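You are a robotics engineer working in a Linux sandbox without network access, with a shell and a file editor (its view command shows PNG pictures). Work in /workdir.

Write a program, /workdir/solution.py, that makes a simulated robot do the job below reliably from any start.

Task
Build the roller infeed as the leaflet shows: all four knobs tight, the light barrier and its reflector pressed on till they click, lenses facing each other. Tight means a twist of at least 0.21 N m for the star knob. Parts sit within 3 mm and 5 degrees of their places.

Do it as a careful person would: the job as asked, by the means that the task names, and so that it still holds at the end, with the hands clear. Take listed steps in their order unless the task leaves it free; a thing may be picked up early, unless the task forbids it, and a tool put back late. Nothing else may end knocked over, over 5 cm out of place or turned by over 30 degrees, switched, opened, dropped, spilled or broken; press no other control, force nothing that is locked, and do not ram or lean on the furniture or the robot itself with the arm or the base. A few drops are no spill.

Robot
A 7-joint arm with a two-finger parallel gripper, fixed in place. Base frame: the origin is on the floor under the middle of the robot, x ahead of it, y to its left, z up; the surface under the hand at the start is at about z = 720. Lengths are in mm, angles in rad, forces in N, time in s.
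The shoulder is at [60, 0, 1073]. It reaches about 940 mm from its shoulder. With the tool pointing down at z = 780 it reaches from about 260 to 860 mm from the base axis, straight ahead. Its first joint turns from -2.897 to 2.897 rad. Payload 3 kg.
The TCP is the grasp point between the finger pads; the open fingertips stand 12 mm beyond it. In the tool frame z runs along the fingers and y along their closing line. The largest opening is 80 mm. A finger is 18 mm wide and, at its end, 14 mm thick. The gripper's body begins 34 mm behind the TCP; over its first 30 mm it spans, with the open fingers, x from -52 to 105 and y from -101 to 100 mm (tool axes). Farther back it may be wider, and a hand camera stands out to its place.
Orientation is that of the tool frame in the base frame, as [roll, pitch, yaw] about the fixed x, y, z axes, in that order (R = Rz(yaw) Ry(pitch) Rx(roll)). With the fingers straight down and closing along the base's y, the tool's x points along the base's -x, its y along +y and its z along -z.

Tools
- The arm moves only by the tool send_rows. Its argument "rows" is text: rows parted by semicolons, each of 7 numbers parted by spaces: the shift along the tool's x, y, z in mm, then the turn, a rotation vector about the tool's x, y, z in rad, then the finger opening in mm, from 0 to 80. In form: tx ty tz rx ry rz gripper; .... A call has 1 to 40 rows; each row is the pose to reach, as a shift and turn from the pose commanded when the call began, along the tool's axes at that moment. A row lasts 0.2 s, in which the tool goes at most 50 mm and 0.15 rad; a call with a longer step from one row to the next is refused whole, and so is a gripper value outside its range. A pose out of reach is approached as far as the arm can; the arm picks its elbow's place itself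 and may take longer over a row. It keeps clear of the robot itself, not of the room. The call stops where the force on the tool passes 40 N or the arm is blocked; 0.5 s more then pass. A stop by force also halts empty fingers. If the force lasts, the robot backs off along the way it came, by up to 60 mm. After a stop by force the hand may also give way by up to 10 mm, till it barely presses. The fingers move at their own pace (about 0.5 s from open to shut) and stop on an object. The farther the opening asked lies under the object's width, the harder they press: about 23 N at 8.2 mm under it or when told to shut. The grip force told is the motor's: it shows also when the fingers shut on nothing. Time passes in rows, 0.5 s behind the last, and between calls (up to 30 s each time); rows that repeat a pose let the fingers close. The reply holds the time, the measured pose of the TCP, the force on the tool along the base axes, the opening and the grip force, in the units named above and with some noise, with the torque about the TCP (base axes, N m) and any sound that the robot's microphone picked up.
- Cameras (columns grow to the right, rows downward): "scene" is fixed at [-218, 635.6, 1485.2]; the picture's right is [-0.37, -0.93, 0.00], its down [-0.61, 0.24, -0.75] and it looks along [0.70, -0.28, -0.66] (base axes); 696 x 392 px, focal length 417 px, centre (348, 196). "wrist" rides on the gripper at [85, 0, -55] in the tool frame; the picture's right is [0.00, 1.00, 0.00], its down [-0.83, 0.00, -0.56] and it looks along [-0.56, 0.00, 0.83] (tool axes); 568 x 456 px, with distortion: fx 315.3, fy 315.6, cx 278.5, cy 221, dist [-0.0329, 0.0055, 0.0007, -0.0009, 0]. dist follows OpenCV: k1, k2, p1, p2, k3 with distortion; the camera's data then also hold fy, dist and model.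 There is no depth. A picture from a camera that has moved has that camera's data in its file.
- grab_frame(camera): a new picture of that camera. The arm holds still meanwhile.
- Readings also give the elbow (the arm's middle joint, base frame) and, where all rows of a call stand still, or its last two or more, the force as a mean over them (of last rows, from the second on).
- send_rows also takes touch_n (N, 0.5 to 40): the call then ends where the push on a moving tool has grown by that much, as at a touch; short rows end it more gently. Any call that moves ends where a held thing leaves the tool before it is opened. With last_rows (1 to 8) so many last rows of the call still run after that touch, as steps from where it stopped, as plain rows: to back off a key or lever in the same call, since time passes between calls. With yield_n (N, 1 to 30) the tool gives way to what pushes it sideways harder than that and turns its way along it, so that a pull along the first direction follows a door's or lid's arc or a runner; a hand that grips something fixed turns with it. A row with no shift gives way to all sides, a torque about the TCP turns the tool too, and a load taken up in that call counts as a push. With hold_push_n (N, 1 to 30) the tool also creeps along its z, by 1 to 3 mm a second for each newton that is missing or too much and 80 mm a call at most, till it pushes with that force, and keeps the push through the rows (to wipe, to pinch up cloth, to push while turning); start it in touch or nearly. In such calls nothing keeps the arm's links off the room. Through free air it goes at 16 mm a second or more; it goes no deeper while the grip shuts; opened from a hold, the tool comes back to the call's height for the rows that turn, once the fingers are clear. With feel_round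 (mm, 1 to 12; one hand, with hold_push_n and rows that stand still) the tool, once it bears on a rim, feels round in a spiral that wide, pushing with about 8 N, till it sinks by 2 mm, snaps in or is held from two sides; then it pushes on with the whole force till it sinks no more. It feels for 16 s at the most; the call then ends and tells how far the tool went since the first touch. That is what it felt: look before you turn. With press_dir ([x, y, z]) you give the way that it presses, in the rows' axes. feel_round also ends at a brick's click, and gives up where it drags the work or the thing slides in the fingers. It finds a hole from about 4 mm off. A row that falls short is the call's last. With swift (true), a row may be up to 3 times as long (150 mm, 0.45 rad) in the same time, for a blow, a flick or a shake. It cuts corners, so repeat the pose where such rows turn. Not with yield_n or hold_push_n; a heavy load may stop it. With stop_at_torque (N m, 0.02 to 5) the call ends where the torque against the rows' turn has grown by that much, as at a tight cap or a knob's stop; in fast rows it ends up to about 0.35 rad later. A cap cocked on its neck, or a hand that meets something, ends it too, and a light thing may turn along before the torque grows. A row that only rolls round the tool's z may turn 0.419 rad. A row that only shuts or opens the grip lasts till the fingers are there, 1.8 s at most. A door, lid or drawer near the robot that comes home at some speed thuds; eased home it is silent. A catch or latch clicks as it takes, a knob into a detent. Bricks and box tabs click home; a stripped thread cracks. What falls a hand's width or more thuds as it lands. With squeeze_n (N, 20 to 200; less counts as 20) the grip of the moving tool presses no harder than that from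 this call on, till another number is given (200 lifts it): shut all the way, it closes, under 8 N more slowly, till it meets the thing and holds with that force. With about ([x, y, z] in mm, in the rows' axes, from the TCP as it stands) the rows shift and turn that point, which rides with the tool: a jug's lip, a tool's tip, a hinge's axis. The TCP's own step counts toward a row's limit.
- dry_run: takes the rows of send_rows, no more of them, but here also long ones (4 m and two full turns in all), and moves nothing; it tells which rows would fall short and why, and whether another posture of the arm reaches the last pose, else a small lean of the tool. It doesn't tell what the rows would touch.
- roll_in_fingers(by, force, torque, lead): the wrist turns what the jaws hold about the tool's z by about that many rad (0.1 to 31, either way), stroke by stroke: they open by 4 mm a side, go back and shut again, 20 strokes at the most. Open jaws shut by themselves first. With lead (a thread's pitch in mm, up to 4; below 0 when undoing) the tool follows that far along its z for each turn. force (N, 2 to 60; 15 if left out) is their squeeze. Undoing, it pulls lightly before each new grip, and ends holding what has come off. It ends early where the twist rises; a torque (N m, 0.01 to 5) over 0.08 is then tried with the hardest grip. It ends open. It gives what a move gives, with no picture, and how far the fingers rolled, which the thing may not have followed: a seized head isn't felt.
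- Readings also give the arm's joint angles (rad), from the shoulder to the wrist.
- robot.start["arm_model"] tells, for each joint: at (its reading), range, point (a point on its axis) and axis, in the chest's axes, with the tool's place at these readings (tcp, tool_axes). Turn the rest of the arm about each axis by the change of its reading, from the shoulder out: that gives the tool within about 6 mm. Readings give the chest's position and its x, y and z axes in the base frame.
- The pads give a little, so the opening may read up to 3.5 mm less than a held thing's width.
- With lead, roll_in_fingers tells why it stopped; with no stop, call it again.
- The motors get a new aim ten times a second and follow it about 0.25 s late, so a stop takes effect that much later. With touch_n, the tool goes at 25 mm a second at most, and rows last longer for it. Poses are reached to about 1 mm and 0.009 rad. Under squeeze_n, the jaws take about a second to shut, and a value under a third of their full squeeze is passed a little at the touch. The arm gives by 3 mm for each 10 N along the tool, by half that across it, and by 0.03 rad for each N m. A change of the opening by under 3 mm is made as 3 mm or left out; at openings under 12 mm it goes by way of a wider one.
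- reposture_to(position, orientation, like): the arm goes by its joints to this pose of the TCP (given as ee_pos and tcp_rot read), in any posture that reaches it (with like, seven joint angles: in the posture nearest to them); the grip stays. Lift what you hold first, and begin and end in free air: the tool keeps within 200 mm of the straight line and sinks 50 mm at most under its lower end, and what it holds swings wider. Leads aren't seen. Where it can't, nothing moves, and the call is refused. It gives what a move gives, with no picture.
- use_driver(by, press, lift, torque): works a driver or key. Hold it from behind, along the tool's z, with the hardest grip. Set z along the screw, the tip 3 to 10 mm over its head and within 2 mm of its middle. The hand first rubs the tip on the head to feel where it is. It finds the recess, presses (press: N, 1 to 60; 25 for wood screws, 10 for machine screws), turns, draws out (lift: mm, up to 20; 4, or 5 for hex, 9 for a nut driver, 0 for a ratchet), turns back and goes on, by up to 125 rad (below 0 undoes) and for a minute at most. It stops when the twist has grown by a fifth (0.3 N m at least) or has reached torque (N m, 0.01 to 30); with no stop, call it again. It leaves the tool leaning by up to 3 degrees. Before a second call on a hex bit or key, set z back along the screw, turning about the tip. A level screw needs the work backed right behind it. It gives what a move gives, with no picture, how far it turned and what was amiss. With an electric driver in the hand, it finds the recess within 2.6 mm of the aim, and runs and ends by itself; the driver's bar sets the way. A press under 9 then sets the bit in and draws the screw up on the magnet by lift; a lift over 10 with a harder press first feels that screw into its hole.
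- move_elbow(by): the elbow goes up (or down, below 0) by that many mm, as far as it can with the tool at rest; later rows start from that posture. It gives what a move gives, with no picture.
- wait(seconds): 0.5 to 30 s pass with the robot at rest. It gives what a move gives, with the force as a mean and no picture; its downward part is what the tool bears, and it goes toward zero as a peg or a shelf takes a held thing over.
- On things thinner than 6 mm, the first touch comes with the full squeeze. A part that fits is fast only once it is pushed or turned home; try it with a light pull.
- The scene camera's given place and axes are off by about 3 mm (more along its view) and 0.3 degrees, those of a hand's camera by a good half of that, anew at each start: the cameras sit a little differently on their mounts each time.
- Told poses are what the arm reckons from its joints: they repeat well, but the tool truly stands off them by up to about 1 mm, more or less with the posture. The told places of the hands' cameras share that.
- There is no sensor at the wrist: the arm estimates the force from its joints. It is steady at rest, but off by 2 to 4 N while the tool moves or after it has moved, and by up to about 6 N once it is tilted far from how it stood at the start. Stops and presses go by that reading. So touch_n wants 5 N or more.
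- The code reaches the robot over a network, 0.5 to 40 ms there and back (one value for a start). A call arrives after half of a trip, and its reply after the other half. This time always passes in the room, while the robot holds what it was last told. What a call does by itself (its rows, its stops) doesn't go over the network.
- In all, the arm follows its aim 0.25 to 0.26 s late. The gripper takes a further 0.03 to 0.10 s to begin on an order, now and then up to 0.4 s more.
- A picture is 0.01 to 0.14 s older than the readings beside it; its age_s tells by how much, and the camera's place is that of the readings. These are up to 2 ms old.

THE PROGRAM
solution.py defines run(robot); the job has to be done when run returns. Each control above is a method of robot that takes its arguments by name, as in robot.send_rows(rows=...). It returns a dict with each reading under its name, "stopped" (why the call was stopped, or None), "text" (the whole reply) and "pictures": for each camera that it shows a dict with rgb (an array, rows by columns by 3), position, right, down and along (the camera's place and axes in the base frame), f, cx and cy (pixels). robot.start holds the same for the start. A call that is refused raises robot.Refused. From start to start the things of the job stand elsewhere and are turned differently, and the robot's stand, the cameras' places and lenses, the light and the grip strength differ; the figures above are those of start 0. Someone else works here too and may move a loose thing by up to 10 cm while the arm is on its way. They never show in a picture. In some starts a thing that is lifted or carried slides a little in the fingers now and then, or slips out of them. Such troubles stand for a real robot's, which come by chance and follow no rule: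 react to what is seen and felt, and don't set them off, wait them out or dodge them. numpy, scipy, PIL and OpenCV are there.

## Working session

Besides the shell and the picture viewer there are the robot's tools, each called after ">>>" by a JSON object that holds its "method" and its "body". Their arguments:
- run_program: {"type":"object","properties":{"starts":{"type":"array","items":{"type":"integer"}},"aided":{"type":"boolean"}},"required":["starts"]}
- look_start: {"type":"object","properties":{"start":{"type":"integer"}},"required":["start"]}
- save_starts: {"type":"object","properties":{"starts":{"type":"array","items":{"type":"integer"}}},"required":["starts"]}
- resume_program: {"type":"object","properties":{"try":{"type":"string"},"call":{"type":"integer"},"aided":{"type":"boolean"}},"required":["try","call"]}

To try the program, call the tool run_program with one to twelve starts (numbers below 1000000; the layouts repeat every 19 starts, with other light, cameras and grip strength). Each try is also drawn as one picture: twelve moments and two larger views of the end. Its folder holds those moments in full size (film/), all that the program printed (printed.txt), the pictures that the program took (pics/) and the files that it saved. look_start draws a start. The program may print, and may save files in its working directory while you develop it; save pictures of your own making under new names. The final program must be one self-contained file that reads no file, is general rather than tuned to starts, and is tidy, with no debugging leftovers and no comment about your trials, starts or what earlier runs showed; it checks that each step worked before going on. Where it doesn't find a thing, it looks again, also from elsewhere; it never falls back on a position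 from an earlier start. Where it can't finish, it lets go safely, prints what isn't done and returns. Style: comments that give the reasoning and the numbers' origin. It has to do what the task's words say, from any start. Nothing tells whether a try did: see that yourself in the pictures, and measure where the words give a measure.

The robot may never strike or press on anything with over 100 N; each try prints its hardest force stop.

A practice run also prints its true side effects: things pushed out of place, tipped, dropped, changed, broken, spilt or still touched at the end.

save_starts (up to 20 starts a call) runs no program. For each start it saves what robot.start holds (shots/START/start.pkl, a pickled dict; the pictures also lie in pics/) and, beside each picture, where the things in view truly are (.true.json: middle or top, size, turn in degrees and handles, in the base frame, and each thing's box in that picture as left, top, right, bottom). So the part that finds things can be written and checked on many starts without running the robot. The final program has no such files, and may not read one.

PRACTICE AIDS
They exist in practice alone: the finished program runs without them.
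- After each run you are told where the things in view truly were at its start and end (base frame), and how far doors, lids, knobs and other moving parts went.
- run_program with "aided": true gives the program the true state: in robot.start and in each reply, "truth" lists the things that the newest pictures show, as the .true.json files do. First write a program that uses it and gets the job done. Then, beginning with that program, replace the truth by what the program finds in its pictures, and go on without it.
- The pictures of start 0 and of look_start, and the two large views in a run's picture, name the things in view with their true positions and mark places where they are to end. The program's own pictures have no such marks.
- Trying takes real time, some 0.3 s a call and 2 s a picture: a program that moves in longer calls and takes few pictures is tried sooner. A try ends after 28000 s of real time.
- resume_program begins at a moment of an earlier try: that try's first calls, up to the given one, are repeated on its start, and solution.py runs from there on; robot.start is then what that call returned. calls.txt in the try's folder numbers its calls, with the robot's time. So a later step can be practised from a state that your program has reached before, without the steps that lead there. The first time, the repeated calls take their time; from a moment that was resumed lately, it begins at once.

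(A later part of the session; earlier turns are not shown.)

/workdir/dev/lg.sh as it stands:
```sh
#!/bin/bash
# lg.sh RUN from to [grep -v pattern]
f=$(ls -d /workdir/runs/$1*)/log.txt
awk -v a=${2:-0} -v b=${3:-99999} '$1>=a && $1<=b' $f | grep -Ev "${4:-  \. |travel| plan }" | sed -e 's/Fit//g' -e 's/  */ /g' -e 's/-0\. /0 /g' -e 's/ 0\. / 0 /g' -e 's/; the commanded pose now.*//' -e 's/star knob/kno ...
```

```bash
cd /workdir && cat src/60_job.py
```

```text
# ---------------------------------------------------------------------------
# The job.
# ---------------------------------------------------------------------------

TRIES = 16  # for one seat. A part needs up to three carries, and each slip as many again
IN_PLACE = 4.0  # mm. A part that isn't home stands at least 9 mm proud
LOBE = HALF / 5  # the jaws fit a knob's star at every such turn
KNOB_GRIP = 42.0  # the TCP over a knob's seat: the fingertips then pass over the rail's flange
# Squeezed so, the jaws slide over the lobes at about 0.5 N m: twice the task's twist, and
# well under what the thread bears.
KNOB_SQUEEZE = 25


class Job:
    def __init__(self, robot):
        self.bench = Bench(robot)
        self.arm = self.bench.arm
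        self.part = self.hold = None  # what the hand holds, and how
        self.misses = 0  # how often this hold failed at the seat
        self.focus = None  # where the work is going on
        self.blocked = []  # poses of the tool that something unseen kept it from

    def build(self):
        self.bench.explore()
        for seat in SEATS:
            self.fill(seat)

    def fill(self, seat):
        """Works on one seat till a picture shows its part in place, and it is fast where it should be."""
        bench, upset, self.blocked = self.bench, False, []
        for _ in range(TRIES):
            try:
                if upset:
                    self.recover()
                upset, part = False, self.occupant(seat)
                if part and (part.fast or seat.kind in (ROLLER, STOP, RAIL)):
                    bench.loose.remove(part)
                    bench.mounted.append(seat)
                    return
                if part and seat.kind is KNOB:
                    self.screw(part, seat)
                else:
                    self.carry(seat)
            except (Setback, bench.robot.Refused) as why:
                print(f"{seat.kind.name}: {why}")
                upset = True
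        raise Setback(f"no try with the {seat.kind.name} worked")

    def occupant(self, seat):
        """The part that sits in the seat, if any. A knob does once it stands on its stud."""
        T = self.bench.frame @ seat.pose
        for part in self.bench.loose:
            if part.kind is seat.kind and part is not self.part:
                off = inverse(T) @ part.pose
                if (np.hypot(*off[:2, 3]) < IN_PLACE and abs(off[2, 3]) < 9 and off[2, 2] > 0.99 if part.kind is KNOB
                        else part.kind.shape.apart(part.pose, T) < IN_PLACE):
                    return part
        return None

    def recover(self):
        """After a setback: keeps what the hand still holds, or else backs off and looks round."""
        arm = self.arm
        if self.part and self.grips():
            return
        if self.part:
            self.bench.loose.remove(self.part)
            self.part, self.focus = None, arm.tool[:3, 3]
        elif arm.opening == 0:
            arm.set_jaws(arm.gap + 10)
        arm.line(arm.aim @ shift(z=-HOVER), 8, touch_n=15)
        self.bench.search(self.focus)

    def grips(self):
        """Whether the opening suits the held width; the pads give by up to 3.5 mm."""
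        return max(1.2, self.hold.width - 4.5) < self.arm.gap < self.hold.width + 3

    # Choosing.

    def plan(self, parts, seat, least=0, spots=None):
        """(part, move) for the part that gets to the seat with the fewest stopovers, or None."""
        bench = self.bench
        spots = bench.spots if spots is None else spots
        for margin in MARGINS:
            planners = [Planner(seat.kind, bench.relief(part, margin), spots, bench.frame @ seat.pose, self.blocked)
                        for part in parts]
            for stops, (part, planner) in itertools.product(range(least, 4), zip(parts, planners)):
                if move := planner.plan(part.pose, stops, self.hold if part is self.part else None):
                    return part, move
        return None

    def choose(self, seat):
        """The part to carry next, and the function that plans for it.

        A part that the seat's own part would wall in goes first, to a spot farther off. So does
        one that has fallen on the frame.
        """
        bench, place = self.bench, apply(self.bench.frame, seat.pose[:3, 3])
        far = bench.spots[np.linalg.norm(bench.spots - place[:2], axis=1) > 170]
        for part in bench.loose:
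            if part.kind is not seat.kind and np.linalg.norm(part.middle - place) < 150:
                later = next(s for s in SEATS if s.kind is part.kind)
                bench.mounted.append(seat)
                walled_in = not self.plan([part], later)
                bench.mounted.pop()
                if walled_in and self.plan([part], later, 1, far):
                    return part, lambda: self.plan([part], later, 1, far)
        parts = sorted((p for p in bench.loose if p.kind is seat.kind), key=lambda p: np.linalg.norm(p.middle - place))
        fallen = [p for p in parts if (np.abs(apply(inverse(bench.frame), p.middle)[:2]) < (155, 90)).all()]
        self.focus = parts[0].middle if parts else place
        if not parts:
            raise Setback("none is to be seen")
        part = (self.plan(fallen, seat) or self.plan(parts, seat) or parts)[0]
        return part, lambda: self.plan([part], seat)

    # Carrying.

    def carry(self, seat):
        """Takes a part one carry nearer to its seat."""
        if self.part is None:
            move = self.take(*self.choose(seat))
            if move is None:
                return
        else:
            self.part.pose = self.arm.tool @ inverse(self.hold.pose)
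            own = seat if seat.kind is self.part.kind else next(s for s in SEATS if s.kind is self.part.kind)
            planned = self.plan([self.part], own, int(self.misses > 2 or own is not seat))
            if not planned:
                raise Setback("no place to set it down")
            move = planned[1]
        self.deliver(move, seat)

    def take(self, part, plan):
        """Looks at the part, plans, grips and lifts it. Returns the move, or None if the part holds fast."""
        bench, arm = self.bench, self.arm
        self.focus = part.middle
        planned = plan()
        heading = bearing((part.pose @ planned[1].hold.coming)[:3, 1]) - QUARTER if planned else None
        views = [bench.look_at(part.middle, 190, 0.55, heading)]
        if not bench.confirm(part, views):
            raise Setback("it isn't where it was")
        if part.kind in (REFLECTOR, BARRIER):
            bench.read_marks(part, views[0])
        planned = plan()
        if not planned:
            self.blocked.clear()
            raise Setback("the hand has no room to take it")
        move = planned[1]
        arm.opening = move.take
        bench.travel(part.pose @ move.hold.coming @ shift(z=-HOVER))
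        if not bench.confirm(part, [*views, bench.look()]):
            raise Setback("it isn't where it was")
        tool = part.pose @ move.hold.coming
        if arm.follow([*divided([arm.aim, tool @ shift(z=8 - HOVER), tool], 5, 0.1), tool], touch_n=8):
            arm.line(tool, 3, touch_n=8)  # the force reading drifts, so one touch may be false
        off = six_of(inverse(tool) @ arm.tool)
        if off[2] < -3:
            self.blocked.append(tool)
            raise Setback("the hand met something on its way down")
        arm.set_jaws(0, squeeze_n=200)
        # The pads have centred the part and turned it flat to themselves.
        self.part, self.misses = part, 0
        self.hold = move.hold._replace(pose=move.hold.pose @ nudge(off * [1, 0, 1, 0, 1, 0]))
        if not self.grips():
            self.part = None
            raise Setback("the jaws didn't close on it as they should")
        return move if self.lift(20, move) else None

    def lift(self, by, move):
        """Lifts the held part with a light pull. If it holds fast, lets go and returns False."""
        arm, height = self.arm, self.arm.tool[2, 3]
        if arm.line(shift(z=by) @ arm.aim, 5, touch_n=12) and arm.tool[2, 3] < height + 6:
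            self.part.fast = self.part.kind in (REFLECTOR, BARRIER)
            self.release(self.arm.gap + 8, shift(z=height - arm.tool[2, 3]) @ arm.tool @ inverse(self.hold.pose))
            return False
        return True

    def release(self, opening, T):
        """Lets go of the part at T, backs off and checks that it stays there."""
        part, arm = self.part, self.arm
        part.pose, self.part, self.focus = T, None, T[:3, 3]
        arm.set_jaws(opening)
        arm.line(arm.aim @ shift(z=-HOVER), 8)
        if not self.bench.confirm(part, [self.bench.look()]):
            raise Setback("it didn't stay as it was set down")

    def see_hold(self, view):
        """Refits the part in the fingers, where it can only slide and turn flat on the pads.

        One view tells some of these moves poorly, so the hold stays nearly as it is unless another
        fits clearly better.
        """
        shape, tool, others = self.part.kind.shape, self.arm.tool, self.bench.things(self.part)
        T, ray = inverse(self.hold.pose), unit(self.part.middle - view.eye)
        across = unit(np.cross(tool[:3, 1], ray))
        sight = pose(self.part.middle, np.c_[across, np.cross(ray, across), ray])
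        found = kept = fit([view], shape, tool @ T, (1, 0.4, 0.1, 0.004, 0.004, 0.004), sight, WIDE, others)
        if kept.tried < 15:
            return
        slides = [turn(Y * angle) @ shift(z=z) for angle in (0, 0.2, -0.2, 0.4, -0.4) for z in (0, 6)]
        for slide, rounds in [(slides[0], WIDE), *((slide, COARSE) for slide in slides)]:
            slid = fit([view], shape, tool @ slide @ T, (2, 0.3, 2, 0.01, 0.1, 0.01), tool, rounds, others)
            slid = slid._replace(share=slid.share * min(1.25 * slid.tried / kept.tried, 1))
            if slid.share > max(found.share, kept.share + 0.1):
                found = slid
            if found.share > SURE:
                break
        if found.share < GOOD:
            self.misses += 1
            raise Setback("how it sits in the fingers can't be told")
        self.part.pose = found.pose
        self.hold = self.hold._replace(pose=inverse(found.pose) @ tool)

    def line_up(self, move):
        """Brings the held part just over its goal. Returns the goal as the last picture shows it."""
        bench, arm, part = self.bench, self.arm, self.part
        rise, goal = part.kind.rise + 4 if move.seated else 8, move.goal
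        most_lean = part.kind.lean if move.seated else MOST_LEAN + 0.05
        relief = bench.relief(part, 0)
        bench.travel(shift(z=rise + 12) @ goal @ self.hold.pose, part, self.hold)
        for _ in range(4):
            view, part.pose = bench.look(), arm.tool @ inverse(self.hold.pose)
            self.see_hold(view)
            if move.seated:
                goal = bench.frame_in(view) @ inverse(bench.frame) @ move.goal
            tool = goal @ self.hold.pose
            if angle_between(tool[:3, 2], -Z) > most_lean or not relief.admits(tool):
                raise Setback("it has turned in the fingers")
            off = part.kind.shape.apart(part.pose, shift(z=rise) @ goal)
            arm.line(shift(z=rise) @ tool, 8)
            if off < 2:
                break
        return goal

    def over(self, goal):
        """How far the held part stands over its goal."""
        return self.arm.tool[2, 3] - (goal @ self.hold.pose)[2, 3]

    def lower(self, goal, expected):
        """Lowers the held part till it touches, which should be about so far over its goal."""
        for _ in range(2):  # the force reading drifts, so one touch may be false
            self.arm.line(shift(z=-5) @ goal @ self.hold.pose, 2, touch_n=6)
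            if self.over(goal) < expected + IN_PLACE:
                break

    def feel_in(self, force):
        """Feels round for the way in, and pushes the part down it. Returns whether it clicked."""
        arm = self.arm
        arm.follow([arm.aim] * 3, hold_push_n=force, feel_round=3, press_dir=(-arm.aim[2, :3]).tolist())
        return "snap" in arm.reply["text"].partition("heard")[2]

    def deliver(self, move, seat):
        """Sets the held part down, or into its seat."""
        part, kind = self.part, self.part.kind
        if move.seated and kind is KNOB:
            headings = self.free_turn(part, seat)
            heading = bearing((move.goal @ self.hold.pose)[:3, 1]) - QUARTER
            move = move._replace(goal=move.goal @ turn(Z * (headings[0] - heading)))
        goal = self.line_up(move)
        if not move.seated:
            self.lower(goal, 1.5)
            home = self.over(goal) < 6
        elif kind is KNOB:
            self.lower(goal, 6.5)
            home = self.start_thread(goal, headings)
        elif kind in (REFLECTOR, BARRIER):
            self.lower(goal, 11)
            part.fast = home = self.feel_in(22) or self.feel_in(32)
        else:
            self.lower(goal, 0)
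            if self.over(goal) > IN_PLACE:
                self.feel_in(10)
            home = self.over(goal) < IN_PLACE
        if home:
            T = self.arm.tool @ inverse(self.hold.pose)
            self.release(move.leave, T if move.seated and kind is KNOB else goal)
        elif self.lift(kind.rise, move):
            self.misses += 1
            raise Setback("it didn't go home")

    # The knobs.

    def free_turn(self, knob, seat):
        """The longest clockwise run of headings, a quarter lobe apart, at which the hand has room on this knob."""
        place = apply(self.bench.frame @ seat.pose, KNOB_GRIP * Z)
        headings = radial(place) + MID_HEADING - LOBE / 4 * np.arange(-16, 17)
        for margin in MARGINS:
            relief = self.bench.relief(knob, margin)
            runs = itertools.groupby(headings, lambda heading: relief.admits(shift(*place) @ down(heading)))
            run = max((list(run) for free, run in runs if free), key=len, default=[])
            if len(run) > 8:
                return run[max(len(run) - 25, 0) // 2:][:25]
        raise Setback("the hand has no room to turn it")

    def twist(self, axis, angle, **options):
        """Turns the hand clockwise about an upright axis through a point."""
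        arm = self.arm
        return arm.follow([turned_about(arm.aim, axis, -Z * a) for a in spaced(0, angle, 0.14)[1:]], **options)

    def start_thread(self, goal, headings):
        """Gives the knob its first turn on the stud. Returns whether the thread has caught."""
        self.arm.set_jaws(0, squeeze_n=KNOB_SQUEEZE)
        self.twist(goal[:3, 3], headings[0] - headings[-1])
        return self.over(goal) < 9

    def see_star(self, knob, seat):
        """Refits a knob on its stud. Returns its height over its seat."""
        view, others, T = self.bench.look(), self.bench.things(knob), self.bench.frame @ seat.pose
        found = max((fit([view], KNOB.shape, T @ shift(z=z) @ turn(Z * k * 2 * LOBE / 3), (1, 1, 3, 0.01, 0.01, 0.3),
                         others=others) for z in (0, 5) for k in range(3)), key=lambda f: f.share)
        if not credible([view], KNOB.shape, found, others):
            raise Setback("it isn't on its stud")
        knob.pose = found.pose
        return found.pose[2, 3] - T[2, 3]

    def screw(self, knob, seat):
        """Runs the knob down its stud, stroke by stroke, till a firm stroke leaves the star behind."""
        bench, arm = self.bench, self.arm
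        headings, opening = self.free_turn(knob, seat), 46
        stroke = (len(headings) - 5) // 4 * LOBE
        place = apply(bench.frame @ seat.pose, KNOB_GRIP * Z)
        self.focus = place

        def start():
            return shift(*place) @ down(headings[0] - (headings[0] - bearing(knob.pose[:3, 1])) % LOBE)

        def turn_by(angle, **options):
            arm.follow([*divided(sweep(arm.aim, start(), 10, 0.1), 10, 0.14), start()])
            arm.set_jaws(0, squeeze_n=KNOB_SQUEEZE)
            stopped = self.twist(place, angle, **options)
            arm.set_jaws(opening)
            return stopped

        arm.opening = opening
        bench.travel(shift(z=25) @ start())
        height = self.see_star(knob, seat)
        arm.line(shift(z=25) @ start())
        if arm.line(start(), 5, touch_n=10):
            raise Setback("the hand met something on its way down")
        for _ in range(8):
            for _ in range(int((max(height, 0) + 1) * 2 * np.pi / stroke) + 1):  # the pitch is 1 mm
                if turn_by(stroke, stop_at_torque=0.35):
                    break
            self.see_star(knob, seat)
            before = knob.pose
            turn_by(0.7)
            height = self.see_star(knob, seat)
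            followed = (0.28 - turn_of(inverse(before) @ knob.pose)[2]) % (2 * LOBE) - 0.28
            if followed < 0.5 and height < 2:
                knob.fast = True
                arm.line(arm.aim @ shift(z=-HOVER), 8)
                return
        raise Setback("it doesn't get tight")

    # Leaving.

    def leave(self):
        """Sets down what is still held, and takes the hand clear."""
        arm = self.arm
        if self.part and self.grips():
            arm.line(shift(z=TABLE - arm.aim[2, 3]) @ arm.aim, 5, touch_n=6)
        if arm.opening == 0:
            arm.set_jaws(min(arm.gap + 10, 80))
            arm.line(arm.aim @ shift(z=-HOVER), 8)
        self.bench.travel(from_polar([480, radial(arm.aim[:3, 3]), TABLE + 330, 0, 0, 0]))


def run(robot):
    job = Job(robot)
    for step in (job.build, job.leave):
        try:
            step()
        except (Setback, robot.Refused) as why:
            print(f"Stopped: {why}.")
    undone = [seat.kind.name for seat in SEATS[len(job.bench.mounted):]]
    print("Not mounted: " + ", ".join(undone) + "." if undone else "The roller infeed is built.")
```

```bash
cd /workdir && cat lg.sh; cat dev/x_log.py; ls runs/028_start0; grep -n "=== FILL\|out of reach\|doesn't reach" runs/028_start0/log.txt | cut -c1-200 | head -60
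```

```text
# ---- development wrapper ----
import pickle, time, traceback
np.set_printoptions(suppress=True, precision=2, linewidth=220)
RESUME = None
class Proxy:
    def __init__(s, robot):
        s.r, s.n, s.f, s.t0, s.start, s.Refused, s.truth, s.metas = robot, 0, open('log.txt', 'w'), time.time(), robot.start, robot.Refused, None, []
        s.clock = 0; s.spent = collections.Counter()
    def log(s, *a):
        print('%4d %4.0f %4.0f' % (s.n, time.time() - s.t0, s.clock), *a, file=s.f, flush=True)
    def __getattr__(s, name):
        def call(**k):
            t = time.time(); o = getattr(s.r, name)(**k); s.spent[name] += time.time() - t; s.n += 1; s.last = o; s.clock = o.get('clock', s.clock)
            if o.get('truth'): s.truth = o['truth']
            if name != 'grab_frame':
                extra = o['text'].split(']]')[-1].replace('\n', ' ')[:170]
                rows = k.pop('rows', '')
                s.log('  .', name[:4], rows.count(';') + 1, {a: b for a, b in k.items() if a not in ('press_dir', 'like', 'position', 'orientation')} or '', o['ee_pos'], 'F', o['force'], 'Tz', o['ft_torque'][2], 'gap', o['finger_gap'], 'q3 %.2f' % o['joint angles'][2], extra)
            return o
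        return call
def short(x):
    if isinstance(x, np.ndarray) and x.shape == (4, 4): return str(np.r_[x[:3, 3], turn_of(x)])
    if isinstance(x, Move): return 'Move(hold %s w%.0f take %s leave %s goal %s lean %.0f %s)' % (short(x.hold.pose), x.hold.width, x.take, x.leave, short(x.goal), np.degrees(angle_between((x.goal @ x.hold.pose)[:3, 2], -Z)), 'SEAT' if x.seated else 'stop')
    if isinstance(x, Part): return '%s@%s' % (x.kind.name, x.middle.round(1))
    if isinstance(x, Seat): return 'seat%d' % [s is x for s in SEATS].index(True)
    if isinstance(x, Fit): return 'Fit(%.2f/%d)' % x[1:]
    if isinstance(x, (tuple, list)): return '[' + ' '.join(map(short, x[:4])) + ']'
    if isinstance(x, (float, np.floating)): return '%.2f' % x
    if isinstance(x, View): return 'v%d' % x.n
    return '' if callable(x) else str(x)[:60]
plain_run, plain_look = run, Bench.look
def run(robot):
    P = Proxy(robot); G = globals(); fits = []; jobs = []
    def look(self):
        v = plain_look(self); v.n = P.n; v.truth = P.last.get('truth')
        p = {k: x for k, x in P.last['pictures']['wrist'].items() if k != 'rgb'}; j = jobs[0]
        with open('views.pkl', 'ab') as f:
            pickle.dump(dict(p, n=P.n, tool=self.arm.tool, gap=self.arm.gap, truth=v.truth, mount=self.camera.mount, tint=self.camera.tint, frame=self.frame, mounted=len(self.mounted),
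                loose=[(q.kind.name, q.pose) for q in self.loose], held=j.part and ([q is j.part for q in self.loose].index(True), j.hold.pose)), f)
        return v
    Bench.look = look
    def true_of(part):
        ts = [t for t in P.truth or [] if t['name'] == part.kind.name]
        if not ts: return ''
        t = min(ts, key=lambda t: np.linalg.norm(t['centre'] - part.middle))
        return 'truth off %s yaw %s tilt %s' % ((part.middle - t['centre']).round(1), t['yaw'], t['tilt'])
    plain_agreement = agreement
    def agree(*a, **k):
        f = plain_agreement(*a, **k); fits.append(f); return f
    G['agreement'] = agree
    def spy(cls, name, after=None):
        plain = getattr(cls, name)
        def wrapped(self, *a, **k):
            n0 = len(fits); before = self.hold.pose if name == 'see_hold' else a[0].pose if name in ('confirm', 'read_marks') else None
            try: r = plain(self, *a, **k)
            except Exception as e:
                P.log(name, short(a), 'RAISED', repr(e), short(fits[n0:][-4:])); raise
            P.log(name, short(a), '->', short(r), (short(fits[n0:][:1] + fits[n0:][-1:]) + 'x%d' % (len(fits) - n0)) if len(fits) > n0 else '', after(self, a, r, before) if after else ''); del fits[:]
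            return r
        setattr(cls, name, wrapped)
    spy(Bench, 'confirm', lambda s, a, r, b: 'moved %s %s' % (six_of(inverse(b) @ a[0].pose), true_of(a[0])))
    spy(Bench, 'read_marks', lambda s, a, r, b: 'turned %s' % turn_of(inverse(b) @ a[0].pose))
    spy(Bench, 'frame_in', lambda s, a, r, b: 'd %s' % (six_of(inverse(s.frame) @ r) * [1, 1, 1, 1e3, 1e3, 1e3]))
    spy(Bench, 'find_missing', lambda s, a, r, b: 'missing %s; last %s' % ([k.name for k in KINDS if s.missing(k)], [(short(p), p.pose[2, :3].round(2), true_of(p)) for p in s.loose[-1:]]))
    spy(Bench, 'search'); spy(Bench, 'review', lambda s, a, r, b: len(s.loose)); spy(Bench, 'explore', lambda s, a, r, b: six_of(s.camera.mount))
    spy(Job, 'see_hold', lambda s, a, r, b: 'slid %s %s' % (six_of(inverse(s.hold.pose) @ b), true_of(s.part)))
    spy(Bench, 'travel', lambda s, a, r, b: 'err %s' % (six_of(inverse(s.arm.aim) @ s.arm.tool) * [1, 1, 1, 1e3, 1e3, 1e3]))
    spy(Job, 'plan'); spy(Job, 'lower', lambda s, a, r, b: 'off %s' % six_of(inverse(a[0]) @ s.arm.tool @ inverse(s.hold.pose)))
    spy(Job, 'feel_in'); spy(Job, 'lift'); spy(Job, 'start_thread'); spy(Job, 'free_turn', lambda s, a, r, b: len(r))
    spy(Job, 'see_star', lambda s, a, r, b: 'yaw %.0f %s' % (np.degrees(bearing(a[0].pose[:3, 0])) % 72, true_of(a[0])))
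    plain_fill, plain_init = Job.fill, Job.__init__
    def init(self, r):
        plain_init(self, r); jobs.append(self)
    Job.__init__ = init
    def fill(self, seat):
        b = self.bench; P.log('=== FILL', short(seat), seat.kind.name)
        pickle.dump(dict(n=P.n, frame=b.frame, mount=b.camera.mount, tint=b.camera.tint, fixed=b.fixed.astype(np.float16), spots=b.spots, mounted=len(b.mounted), loose=[(p.kind.name, p.pose) for p in b.loose], opening=b.arm.opening, aim=b.arm.aim, camera=b.arm.camera, linkage=b.arm.linkage.__dict__), open('state%02d.pkl' % len(b.mounted), 'wb'))
        plain_fill(self, seat)
    Job.fill = fill
    if RESUME:
        S = pickle.load(open(RESUME, 'rb')); P.n = S['n']
        class A(Arm):
            def __init__(a, r):
                a.robot, a.linkage = r, Linkage.__new__(Linkage); a.linkage.__dict__.update(S['linkage']); a.camera = S['camera']
                a.do(r.send_rows, rows='0 0 0 0 0 0 %s' % S['opening']); a.opening = S['opening']
        G['Arm'] = A
        def build(self):
            b = self.bench; b.frame, b.camera.mount, b.camera.tint, b.fixed, b.spots = S['frame'], S['mount'], S['tint'], S['fixed'].astype(np.float32), S['spots']
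            b.mounted = SEATS[:S['mounted']]; b.loose = [Part({k.name: k for k in KINDS}[n], T) for n, T in S['loose']]
            if 'experiment' in G: return experiment(self, P)
            for seat in SEATS[S['mounted']:]: self.fill(seat)
        Job.build = build
    try: plain_run(P)
    except Exception: print(traceback.format_exc()[-900:])
    print('calls', P.n, 'real %.0f' % (time.time() - P.t0), 'sim %.0f' % P.clock, {k[:4]: round(v) for k, v in P.spent.items()})
calls.txt
film
film.png
log.txt
pics
printed.txt
solution.py
state00.pkl
state01.pkl
state02.pkl
state03.pkl
state04.pkl
state05.pkl
state06.pkl
state07.pkl
state08.pkl
state09.pkl
state10.pkl
state11.pkl
state12.pkl
state13.pkl
state14.pkl
views.pkl
45:  53  107   64 === FILL seat0 roller
74:  69  125  111 === FILL seat1 roller
104:  86  140  137 === FILL seat2 roller
133: 103  154  163 === FILL seat3 roller
162: 120  170  191 === FILL seat4 roller
191: 137  186  219 === FILL seat5 roller
249: 172  224  277 === FILL seat6 end stop
281: 190  251  314 === FILL seat7 guide rail
311: 208  268  341 === FILL seat8 guide rail
340: 225  283  363 === FILL seat9 star knob
452: 312  431  581 === FILL seat10 star knob
564: 399  582  795 === FILL seat11 star knob
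761: 538  777 1080 === FILL seat12 star knob
900: 643  941 1314 === FILL seat13 reflector
960: 679  977 1372 === FILL seat14 light barrier
1029: 727 1009 1430 travel [[ 522.36  128.92 1050.      0.43   -3.11   -0.  ]] RAISED Setback("the arm doesn't reach along that way") []cat: lg.sh: No such file or directory
```

```bash
cd /workdir && grep -n "=== FILL\|out of reach\|doesn't reach" runs/028_start3/log.txt | cut -c1-200 | head -60; cat runs/028_start3/printed.txt | head -40
```

```text
46:  54  106   65 === FILL seat0 roller
74:  70  124  113 === FILL seat1 roller
103:  87  138  139 === FILL seat2 roller
132: 104  153  166 === FILL seat3 roller
161: 121  169  194 === FILL seat4 roller
190: 138  184  222 === FILL seat5 roller
220: 155  200  250 === FILL seat6 end stop
294: 189  235  308 === FILL seat7 guide rail
324: 207  251  338 === FILL seat8 guide rail
354: 225  270  366 === FILL seat9 star knob
478: 324  439  604 === FILL seat10 star knob
489: 329  443  614 travel [[696.22  89.19 763.09  -0.04  -2.36  -0.02]] RAISED Setback("the arm doesn't reach along that way") []
514: 340  453  636 travel [[696.26  89.16 763.09  -0.04  -2.36  -0.02]] RAISED Setback("the arm doesn't reach along that way") []
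539: 351  464  657 travel [[696.31  89.33 763.09  -0.04  -2.36  -0.02]] RAISED Setback("the arm doesn't reach along that way") []
566: 364  475  681 travel [[696.23  89.15 763.09  -0.04  -2.36  -0.02]] RAISED Setback("the arm doesn't reach along that way") []
593: 377  486  706 travel [[696.4   88.72 763.09  -0.05  -2.36  -0.02]] RAISED Setback("the arm doesn't reach along that way") []
620: 390  497  730 travel [[696.32  88.99 763.09  -0.04  -2.36  -0.02]] RAISED Setback("the arm doesn't reach along that way") []
648: 404  508  756 travel [[696.11  88.51 763.09  -0.04  -2.36  -0.02]] RAISED Setback("the arm doesn't reach along that way") []
673: 415  520  777 travel [[695.94  89.   763.09  -0.04  -2.36  -0.02]] RAISED Setback("the arm doesn't reach along that way") []
698: 426  530  799 travel [[696.13  89.07 763.09  -0.04  -2.36  -0.02]] RAISED Setback("the arm doesn't reach along that way") []
837: 532  721 1059 === FILL seat11 star knob
970: 640  903 1311 === FILL seat12 star knob
1109: 745 1088 1555 === FILL seat13 reflector
1222: 812 1151 1666 === FILL seat14 light barrier
end stop: the part slipped out of the fingers
star knob: the arm doesn't reach along that way
star knob: the arm doesn't reach along that way
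star knob: the arm doesn't reach along that way
star knob: the arm doesn't reach along that way
star knob: the arm doesn't reach along that way
star knob: the arm doesn't reach along that way
star knob: the arm doesn't reach along that way
star knob: the arm doesn't reach along that way
star knob: the arm doesn't reach along that way
reflector: the part slipped out of the fingers
light barrier: the part slipped out of the fingers
light barrier: the part slipped out of the fingers
The roller infeed is built.
calls 942 real 1271 sim 1890 {'grab': 115, 'send': 947, 'repo': 12, 'move': 3}
```

```bash
cd /workdir && sed -n 960,1035p runs/028_start0/log.txt | cut -c1-260; tail -5 runs/028_start0/calls.txt | cut -c1-300
```

```text
 679  977 1372 === FILL seat14 light barrier
 679  977 1372 plan [[] seat14] -> None  
 679  977 1372 plan [[light barrier@[637.2 134.8 729.8]] seat14] -> [light barrier@[637.2 134.8 729.8] Move(hold [ 0.    8.   33.5   1.21  1.21 -1.21] w26 take 41.7 leave 41.7 goal [592.92  58.22 729.75   0.86   1.64   1.64] lean 0 stop)]  
 679  978 1372 plan [[light barrier@[637.2 134.8 729.8]] seat14] -> [light barrier@[637.2 134.8 729.8] Move(hold [ 0.    8.   33.5   1.21  1.21 -1.21] w26 take 41.7 leave 41.7 goal [592.92  58.22 729.75   0.86   1.64   1.64] lean 0 stop)]  
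 680  979 1379   . send 29  [624.6, 125.5, 833.3] F [-1.3, 0.7, -1.3] Tz 0.11 gap 35.6 q3 -0.15 
 680  979 1379 travel [[623.9  125.52 833.23   0.92  -2.96   0.02]] -> None  err [-0.5  -0.41 -0.09  0.46 -1.19  2.99]
 681  980 1380   . send 3  [624.5, 125.8, 833.2] F [-1.0, 0.6, -1.7] Tz 0.11 gap 79.7 q3 -0.15 
 682  980 1380 confirm [light barrier@[637.6 135.1 729.8] [v682]] -> True [Fit(1.00/77) Fit(1.00/75)]x6 moved [ 0.03  0.    0.49 -0.    0.    0.  ] truth off [-0.4  0.1 -0.2] yaw -55.0 tilt 90
 682  981 1380 read_marks [light barrier@[637.6 135.1 729.8] v682] -> None  turned [-0.    3.14  0.  ]
 682  981 1380 plan [[light barrier@[637.6 135.1 729.8]] seat14] -> [light barrier@[637.6 135.1 729.8] Move(hold [ 0.    6.   33.5   1.21 -1.21  1.21] w26 take 41.7 leave 41.7 goal [648.89 208.75 729.75   1.54  -0.35  -0.35] lean 0 stop)]  
 683  981 1382   . send 3  [626.6, 128.0, 770.6] F [-0.7, -0.4, -1.9] Tz 0.13 gap 41.8 q3 -0.10 
 683  981 1382 travel [[627.13 127.83 770.75  -0.94   3.     0.  ]] -> None  err [ 0.34  0.44  0.15 -1.59  1.01  0.87]
 684  982 1382 confirm [light barrier@[637.6 135.2 729.8] [v682 v684]] -> True [Fit(1.00/183) Fit(0.99/108)]x6 moved [-0.09 -0.   -0.03  0.   -0.    0.  ] truth off [-0.4  0.2 -0.2] yaw -55.0 tilt 90
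 685  983 1384   . send 9 {'touch_n': 8} [627.1, 127.8, 736.0] F [-0.8, 0.6, -0.1] Tz 0.05 gap 41.8 q3 -0.09 
 686  983 1386   . send 3 {'squeeze_n': 200} [627.0, 127.8, 735.9] F [-0.9, 0.5, 0.0] Tz 0.06 gap 25.6 q3 -0.09 
 687  984 1387   . send 5 {'touch_n': 12} [627.0, 127.4, 755.4] F [-1.5, 0.4, -2.0] Tz 0.03 gap 25.6 q3 -0.09 
 687  984 1387 lift [20 Move(hold [ 0.    6.   33.5   1.21 -1.21  1.21] w26 take 41.7 leave 41.7 goal [648.89 208.75 729.75   1.54  -0.35  -0.35] lean 0 stop)] -> True  
 688  985 1389   . send 6  [634.4, 178.5, 756.0] F [-1.8, 0.1, -0.2] Tz 0.03 gap 25.6 q3 -0.00 
 688  985 1389 travel [[634.51 178.41 756.     1.68  -2.65   0.  ] light barrier@[637.6 135.2 729.8] [[ 0.    6.   33.5   1.21 -1.21  1.21] [ 0.    6.25 33.58  1.21 -1.21  1.21] 25.70 0.75]] -> None  err [-0.04  0.13 -0.   -1.59 -3.05  4.5 ]
 689  986 1389 see_hold [v689] -> None [Fit(0.79/66) Fit(0.98/66)]x2 slid [ 0.42  0.52 -1.17 -0.01  0.02 -0.01] truth off [-0.9 -0.1  0.7] yaw -26.0 tilt 90
 690  986 1390   . send 3  [634.8, 178.7, 742.8] F [-0.9, 1.6, -1.6] Tz 0.08 gap 25.6 q3 0.01 
 691  987 1390 see_hold [v691] -> None [Fit(0.91/65) Fit(0.91/66)]x2 slid [-0.12 -0.01 -0.2  -0.   -0.    0.  ] truth off [-1.3  0.2  0.9] yaw -26.0 tilt 91
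 692  988 1391   . send 2  [634.7, 178.7, 742.9] F [-0.9, 1.6, -1.5] Tz 0.08 gap 25.6 q3 0.01 
 693  989 1393   . send 8 {'touch_n': 6} [635.2, 178.5, 736.2] F [-0.6, -0.4, -0.9] Tz 0.12 gap 25.6 q3 0.01  stopped in row 6: the force on the tool changed by as much as was asked; the commanded pose now lies on the row's line, as far along as the tool got
 693  989 1393 lower [[648.89 208.75 729.75   1.54  -0.35  -0.35] 1.50] -> None  off [ 0.05  1.57 -0.05  0.    0.   -0.  ]
 694  989 1394   . send 3  [635.2, 178.5, 736.2] F [-0.6, -0.4, -1.5] Tz 0.11 gap 41.6 q3 0.01 
 695  990 1396   . send 6  [634.5, 178.1, 771.2] F [-1.4, -0.2, -1.4] Tz 0.14 gap 41.6 q3 0.01 
 696  991 1396 confirm [light barrier@[640.5 190.9 729.8] [v696]] -> True [Fit(1.00/107) Fit(1.00/108)]x6 moved [ 0.2   0.   -1.05  0.   -0.01 -0.  ] truth off [-0.5  0.9 -0.2] yaw -26.0 tilt 90
 696  991 1396 plan [[] seat14] -> None  
 696  991 1396 plan [[light barrier@[640.5 190.9 729.8]] seat14] -> [light barrier@[640.5 190.9 729.8] Move(hold [ 0.    8.66 38.5   1.58 -1.58  0.91] w26 take 41.7 leave 41.7 goal [640.   190.   720.    -0.    -0.    -2.02] lean 60 stop)]  
 696  991 1396 plan [[light barrier@[640.5 190.9 729.8]] seat14] -> [light barrier@[640.5 190.9 729.8] Move(hold [ 0.    8.66 38.5   1.58 -1.58  0.91] w26 take 41.7 leave 41.7 goal [640.   190.   720.    -0.    -0.    -2.02] lean 60 stop)]  
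 697  992 1398   . send 3  [633.4, 176.0, 832.9] F [-1.1, 0.1, -1.3] Tz -0.04 gap 41.6 q3 -0.02 
 697  992 1398 travel [[633.51 176.29 833.23   1.65  -2.63   0.04]] -> None  err [ 0.29 -0.03  0.35  1.61 -4.19 -0.42]
 698  992 1399   . send 3  [633.4, 176.0, 832.9] F [-1.3, 0.0, -1.2] Tz -0.04 gap 79.9 q3 -0.02 
 699  993 1399 confirm [light barrier@[640.5 190.7 729.8] [v699]] -> True [Fit(1.00/77) Fit(1.00/75)]x6 moved [ 0.01  0.    0.24  0.    0.   -0.  ] truth off [-0.5  0.7 -0.2] yaw -26.0 tilt 90
 699  993 1399 read_marks [light barrier@[640.5 190.7 729.8] v699] -> None  turned [0. 0. 0.]
 699  993 1399 plan [[light barrier@[640.5 190.7 729.8]] seat14] -> [light barrier@[640.5 190.7 729.8] Move(hold [ 0.    8.66 38.5   1.58 -1.58  0.91] w26 take 41.7 leave 41.7 goal [640.   190.   720.    -0.    -0.    -2.02] lean 60 stop)]  
 700  993 1401   . send 6  [625.6, 159.2, 768.9] F [-0.6, 1.6, 1.0] Tz -0.02 gap 41.9 q3 0.67 
 700  993 1401 travel [[625.22 158.9  768.72  -1.42   2.26   0.38]] -> None  err [-0.46 -0.21  0.06 -0.31 -4.5  -3.28]
 701  994 1401 confirm [light barrier@[640.3 190.6 730.2] [v699 v701]] -> True [Fit(1.00/179) Fit(1.00/103)]x6 moved [-0.15  0.61  0.15  0.01  0.   -0.  ] truth off [-0.7  0.6  0.2] yaw -26.0 tilt 90
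 702  995 1404   . send 8 {'touch_n': 8} [632.7, 174.2, 738.6] F [-1.0, 0.6, -0.1] Tz -0.02 gap 41.9 q3 0.63 
 703  996 1405   . send 3 {'squeeze_n': 200} [632.8, 174.2, 738.6] F [-1.2, 0.6, -0.3] Tz -0.03 gap 25.6 q3 0.63 
 704  997 1406   . send 5 {'touch_n': 12} [632.7, 174.5, 758.2] F [-1.8, 0.5, -0.1] Tz -0.11 gap 25.6 q3 0.64 
 704  997 1406 lift [20 Move(hold [ 0.    8.66 38.5   1.58 -1.58  0.91] w26 take 41.7 leave 41.7 goal [640.   190.   720.    -0.    -0.    -2.02] lean 60 stop)] -> True  
 705  999 1411   . send 19  [647.0, 186.5, 778.8] F [-2.1, 0.8, -1.2] Tz 0.08 gap 25.4 q3 0.12 
 705  999 1411 travel [[647.63 186.34 778.78  -0.47  -2.05  -0.27] light barrier@[640.3 190.6 730.2] [[ 0.    8.66 38.5   1.58 -1.58  0.91] [ 0.    8.46 38.78  1.58 -1.58  0.92] 25.70 1.25]] -> None  err [ 0.34 -0.13  0.5   3.09 -2.59 -2.7 ]
 706 1000 1411 see_hold [v706] -> None [Fit(0.80/61) Fit(0.80/60)]x2 slid [-0.25 -0.11 -0.25  0.    0.    0.  ] truth off [-0.4 -0.1  0.7] yaw -115.0 tilt 1
 707 1001 1412   . send 3  [647.3, 186.7, 766.8] F [-2.1, 1.4, -1.3] Tz 0.14 gap 25.4 q3 0.12 
 708 1001 1412 see_hold [v708] -> None [Fit(0.49/59) Fit(0.92/60)]x3 slid [ 0.91 -0.05 -0.85  0.    0.02  0.  ] truth off [-0.1  0.   2. ] yaw -115.0 tilt 0
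 709 1002 1413   . send 2  [646.6, 186.3, 765.5] F [-1.6, 1.8, -1.3] Tz 0.19 gap 25.4 q3 0.11 
 710 1003 1415   . send 8 {'touch_n': 6} [647.4, 186.9, 759.8] F [-2.2, 0.9, 1.0] Tz 0.09 gap 25.4 q3 0.12  stopped in row 6: the force on the tool changed by as much as was asked; the commanded pose now lies on the row's line, as far along as the tool got
 710 1003 1415 lower [[640.   190.   720.    -0.    -0.    -2.02] 1.50] -> None  off [-0.28  0.17  2.15  0.   -0.   -0.  ]
 711 1004 1416   . send 3  [647.4, 187.0, 759.8] F [-2.2, 1.0, 0.1] Tz 0.06 gap 41.4 q3 0.12 
 712 1004 1417   . send 6  [658.0, 181.0, 767.6] F [-2.1, 2.6, 1.1] Tz 0.17 gap 41.4 q3 0.17 
 713 1004 1418   . send 6 {'touch_n': 15} [657.5, 180.6, 768.1] F [-2.9, 2.7, -1.6] Tz 0.11 gap 41.4 q3 0.27 
 714 1004 1419   . send 6 {'touch_n': 15} [658.9, 179.2, 769.9] F [-2.6, 2.2, -0.9] Tz 0.04 gap 41.4 q3 0.27 
 715 1005 1420   . send 6 {'touch_n': 15} [659.3, 177.8, 771.0] F [-2.1, 0.6, -0.2] Tz -0.05 gap 41.4 q3 0.28 
 716 1005 1420   . send 6 {'touch_n': 15} [659.5, 176.7, 772.0] F [-0.8, 0.5, -0.8] Tz 0.0 gap 41.4 q3 0.30 
 717 1005 1421   . send 6 {'touch_n': 15} [660.1, 176.5, 773.2] F [-1.7, 1.3, -1.5] Tz 0.03 gap 41.4 q3 0.31 
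 718 1006 1422   . send 6 {'touch_n': 15} [659.7, 175.2, 774.4] F [-2.1, 1.0, -1.5] Tz 0.06 gap 41.4 q3 0.40 
 719 1006 1423   . send 6 {'touch_n': 15} [660.2, 174.1, 775.7] F [-2.2, 2.2, -1.2] Tz 0.13 gap 41.4 q3 0.40 
 720 1006 1424   . send 6 {'touch_n': 15} [661.6, 173.6, 776.3] F [-1.1, 1.8, -1.0] Tz 0.19 gap 41.4 q3 0.44 
 721 1007 1425   . send 6 {'touch_n': 15} [662.0, 172.5, 777.2] F [-2.3, 1.6, -0.8] Tz 0.13 gap 41.4 q3 0.44 
 722 1007 1425   . send 6 {'touch_n': 15} [661.9, 172.6, 778.2] F [-2.4, 1.8, -0.5] Tz 0.1 gap 41.4 q3 0.44 
 723 1007 1426   . send 6 {'touch_n': 15} [662.3, 171.3, 778.9] F [-2.5, 2.0, 0.0] Tz 0.12 gap 41.4 q3 0.44 
 724 1008 1427   . send 6 {'touch_n': 15} [662.7, 170.2, 780.2] F [-2.3, 1.4, -1.1] Tz 0.05 gap 41.4 q3 0.44 
 725 1008 1428   . send 6 {'touch_n': 15} [662.6, 169.3, 781.6] F [-1.4, 0.3, -0.4] Tz 0.0 gap 41.4 q3 0.45 
 726 1008 1429   . send 6 {'touch_n': 15} [663.6, 168.3, 781.6] F [-2.9, 1.1, -1.1] Tz 0.04 gap 41.4 q3 0.47 
 727 1009 1430   . move 1 {'by': 200} [663.6, 168.3, 781.8] F [-2.8, 0.7, -0.8] Tz 0.01 gap 41.4 q3 0.47 
 727 1009 1430 travel [[ 522.36  128.92 1050.      0.43   -3.11   -0.  ]] RAISED Setback("the arm doesn't reach along that way") []
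723 1426.0 s send_rows
724 1427.0 s send_rows
725 1427.9 s send_rows
726 1428.8 s send_rows
727 1429.7 s move_elbow
```

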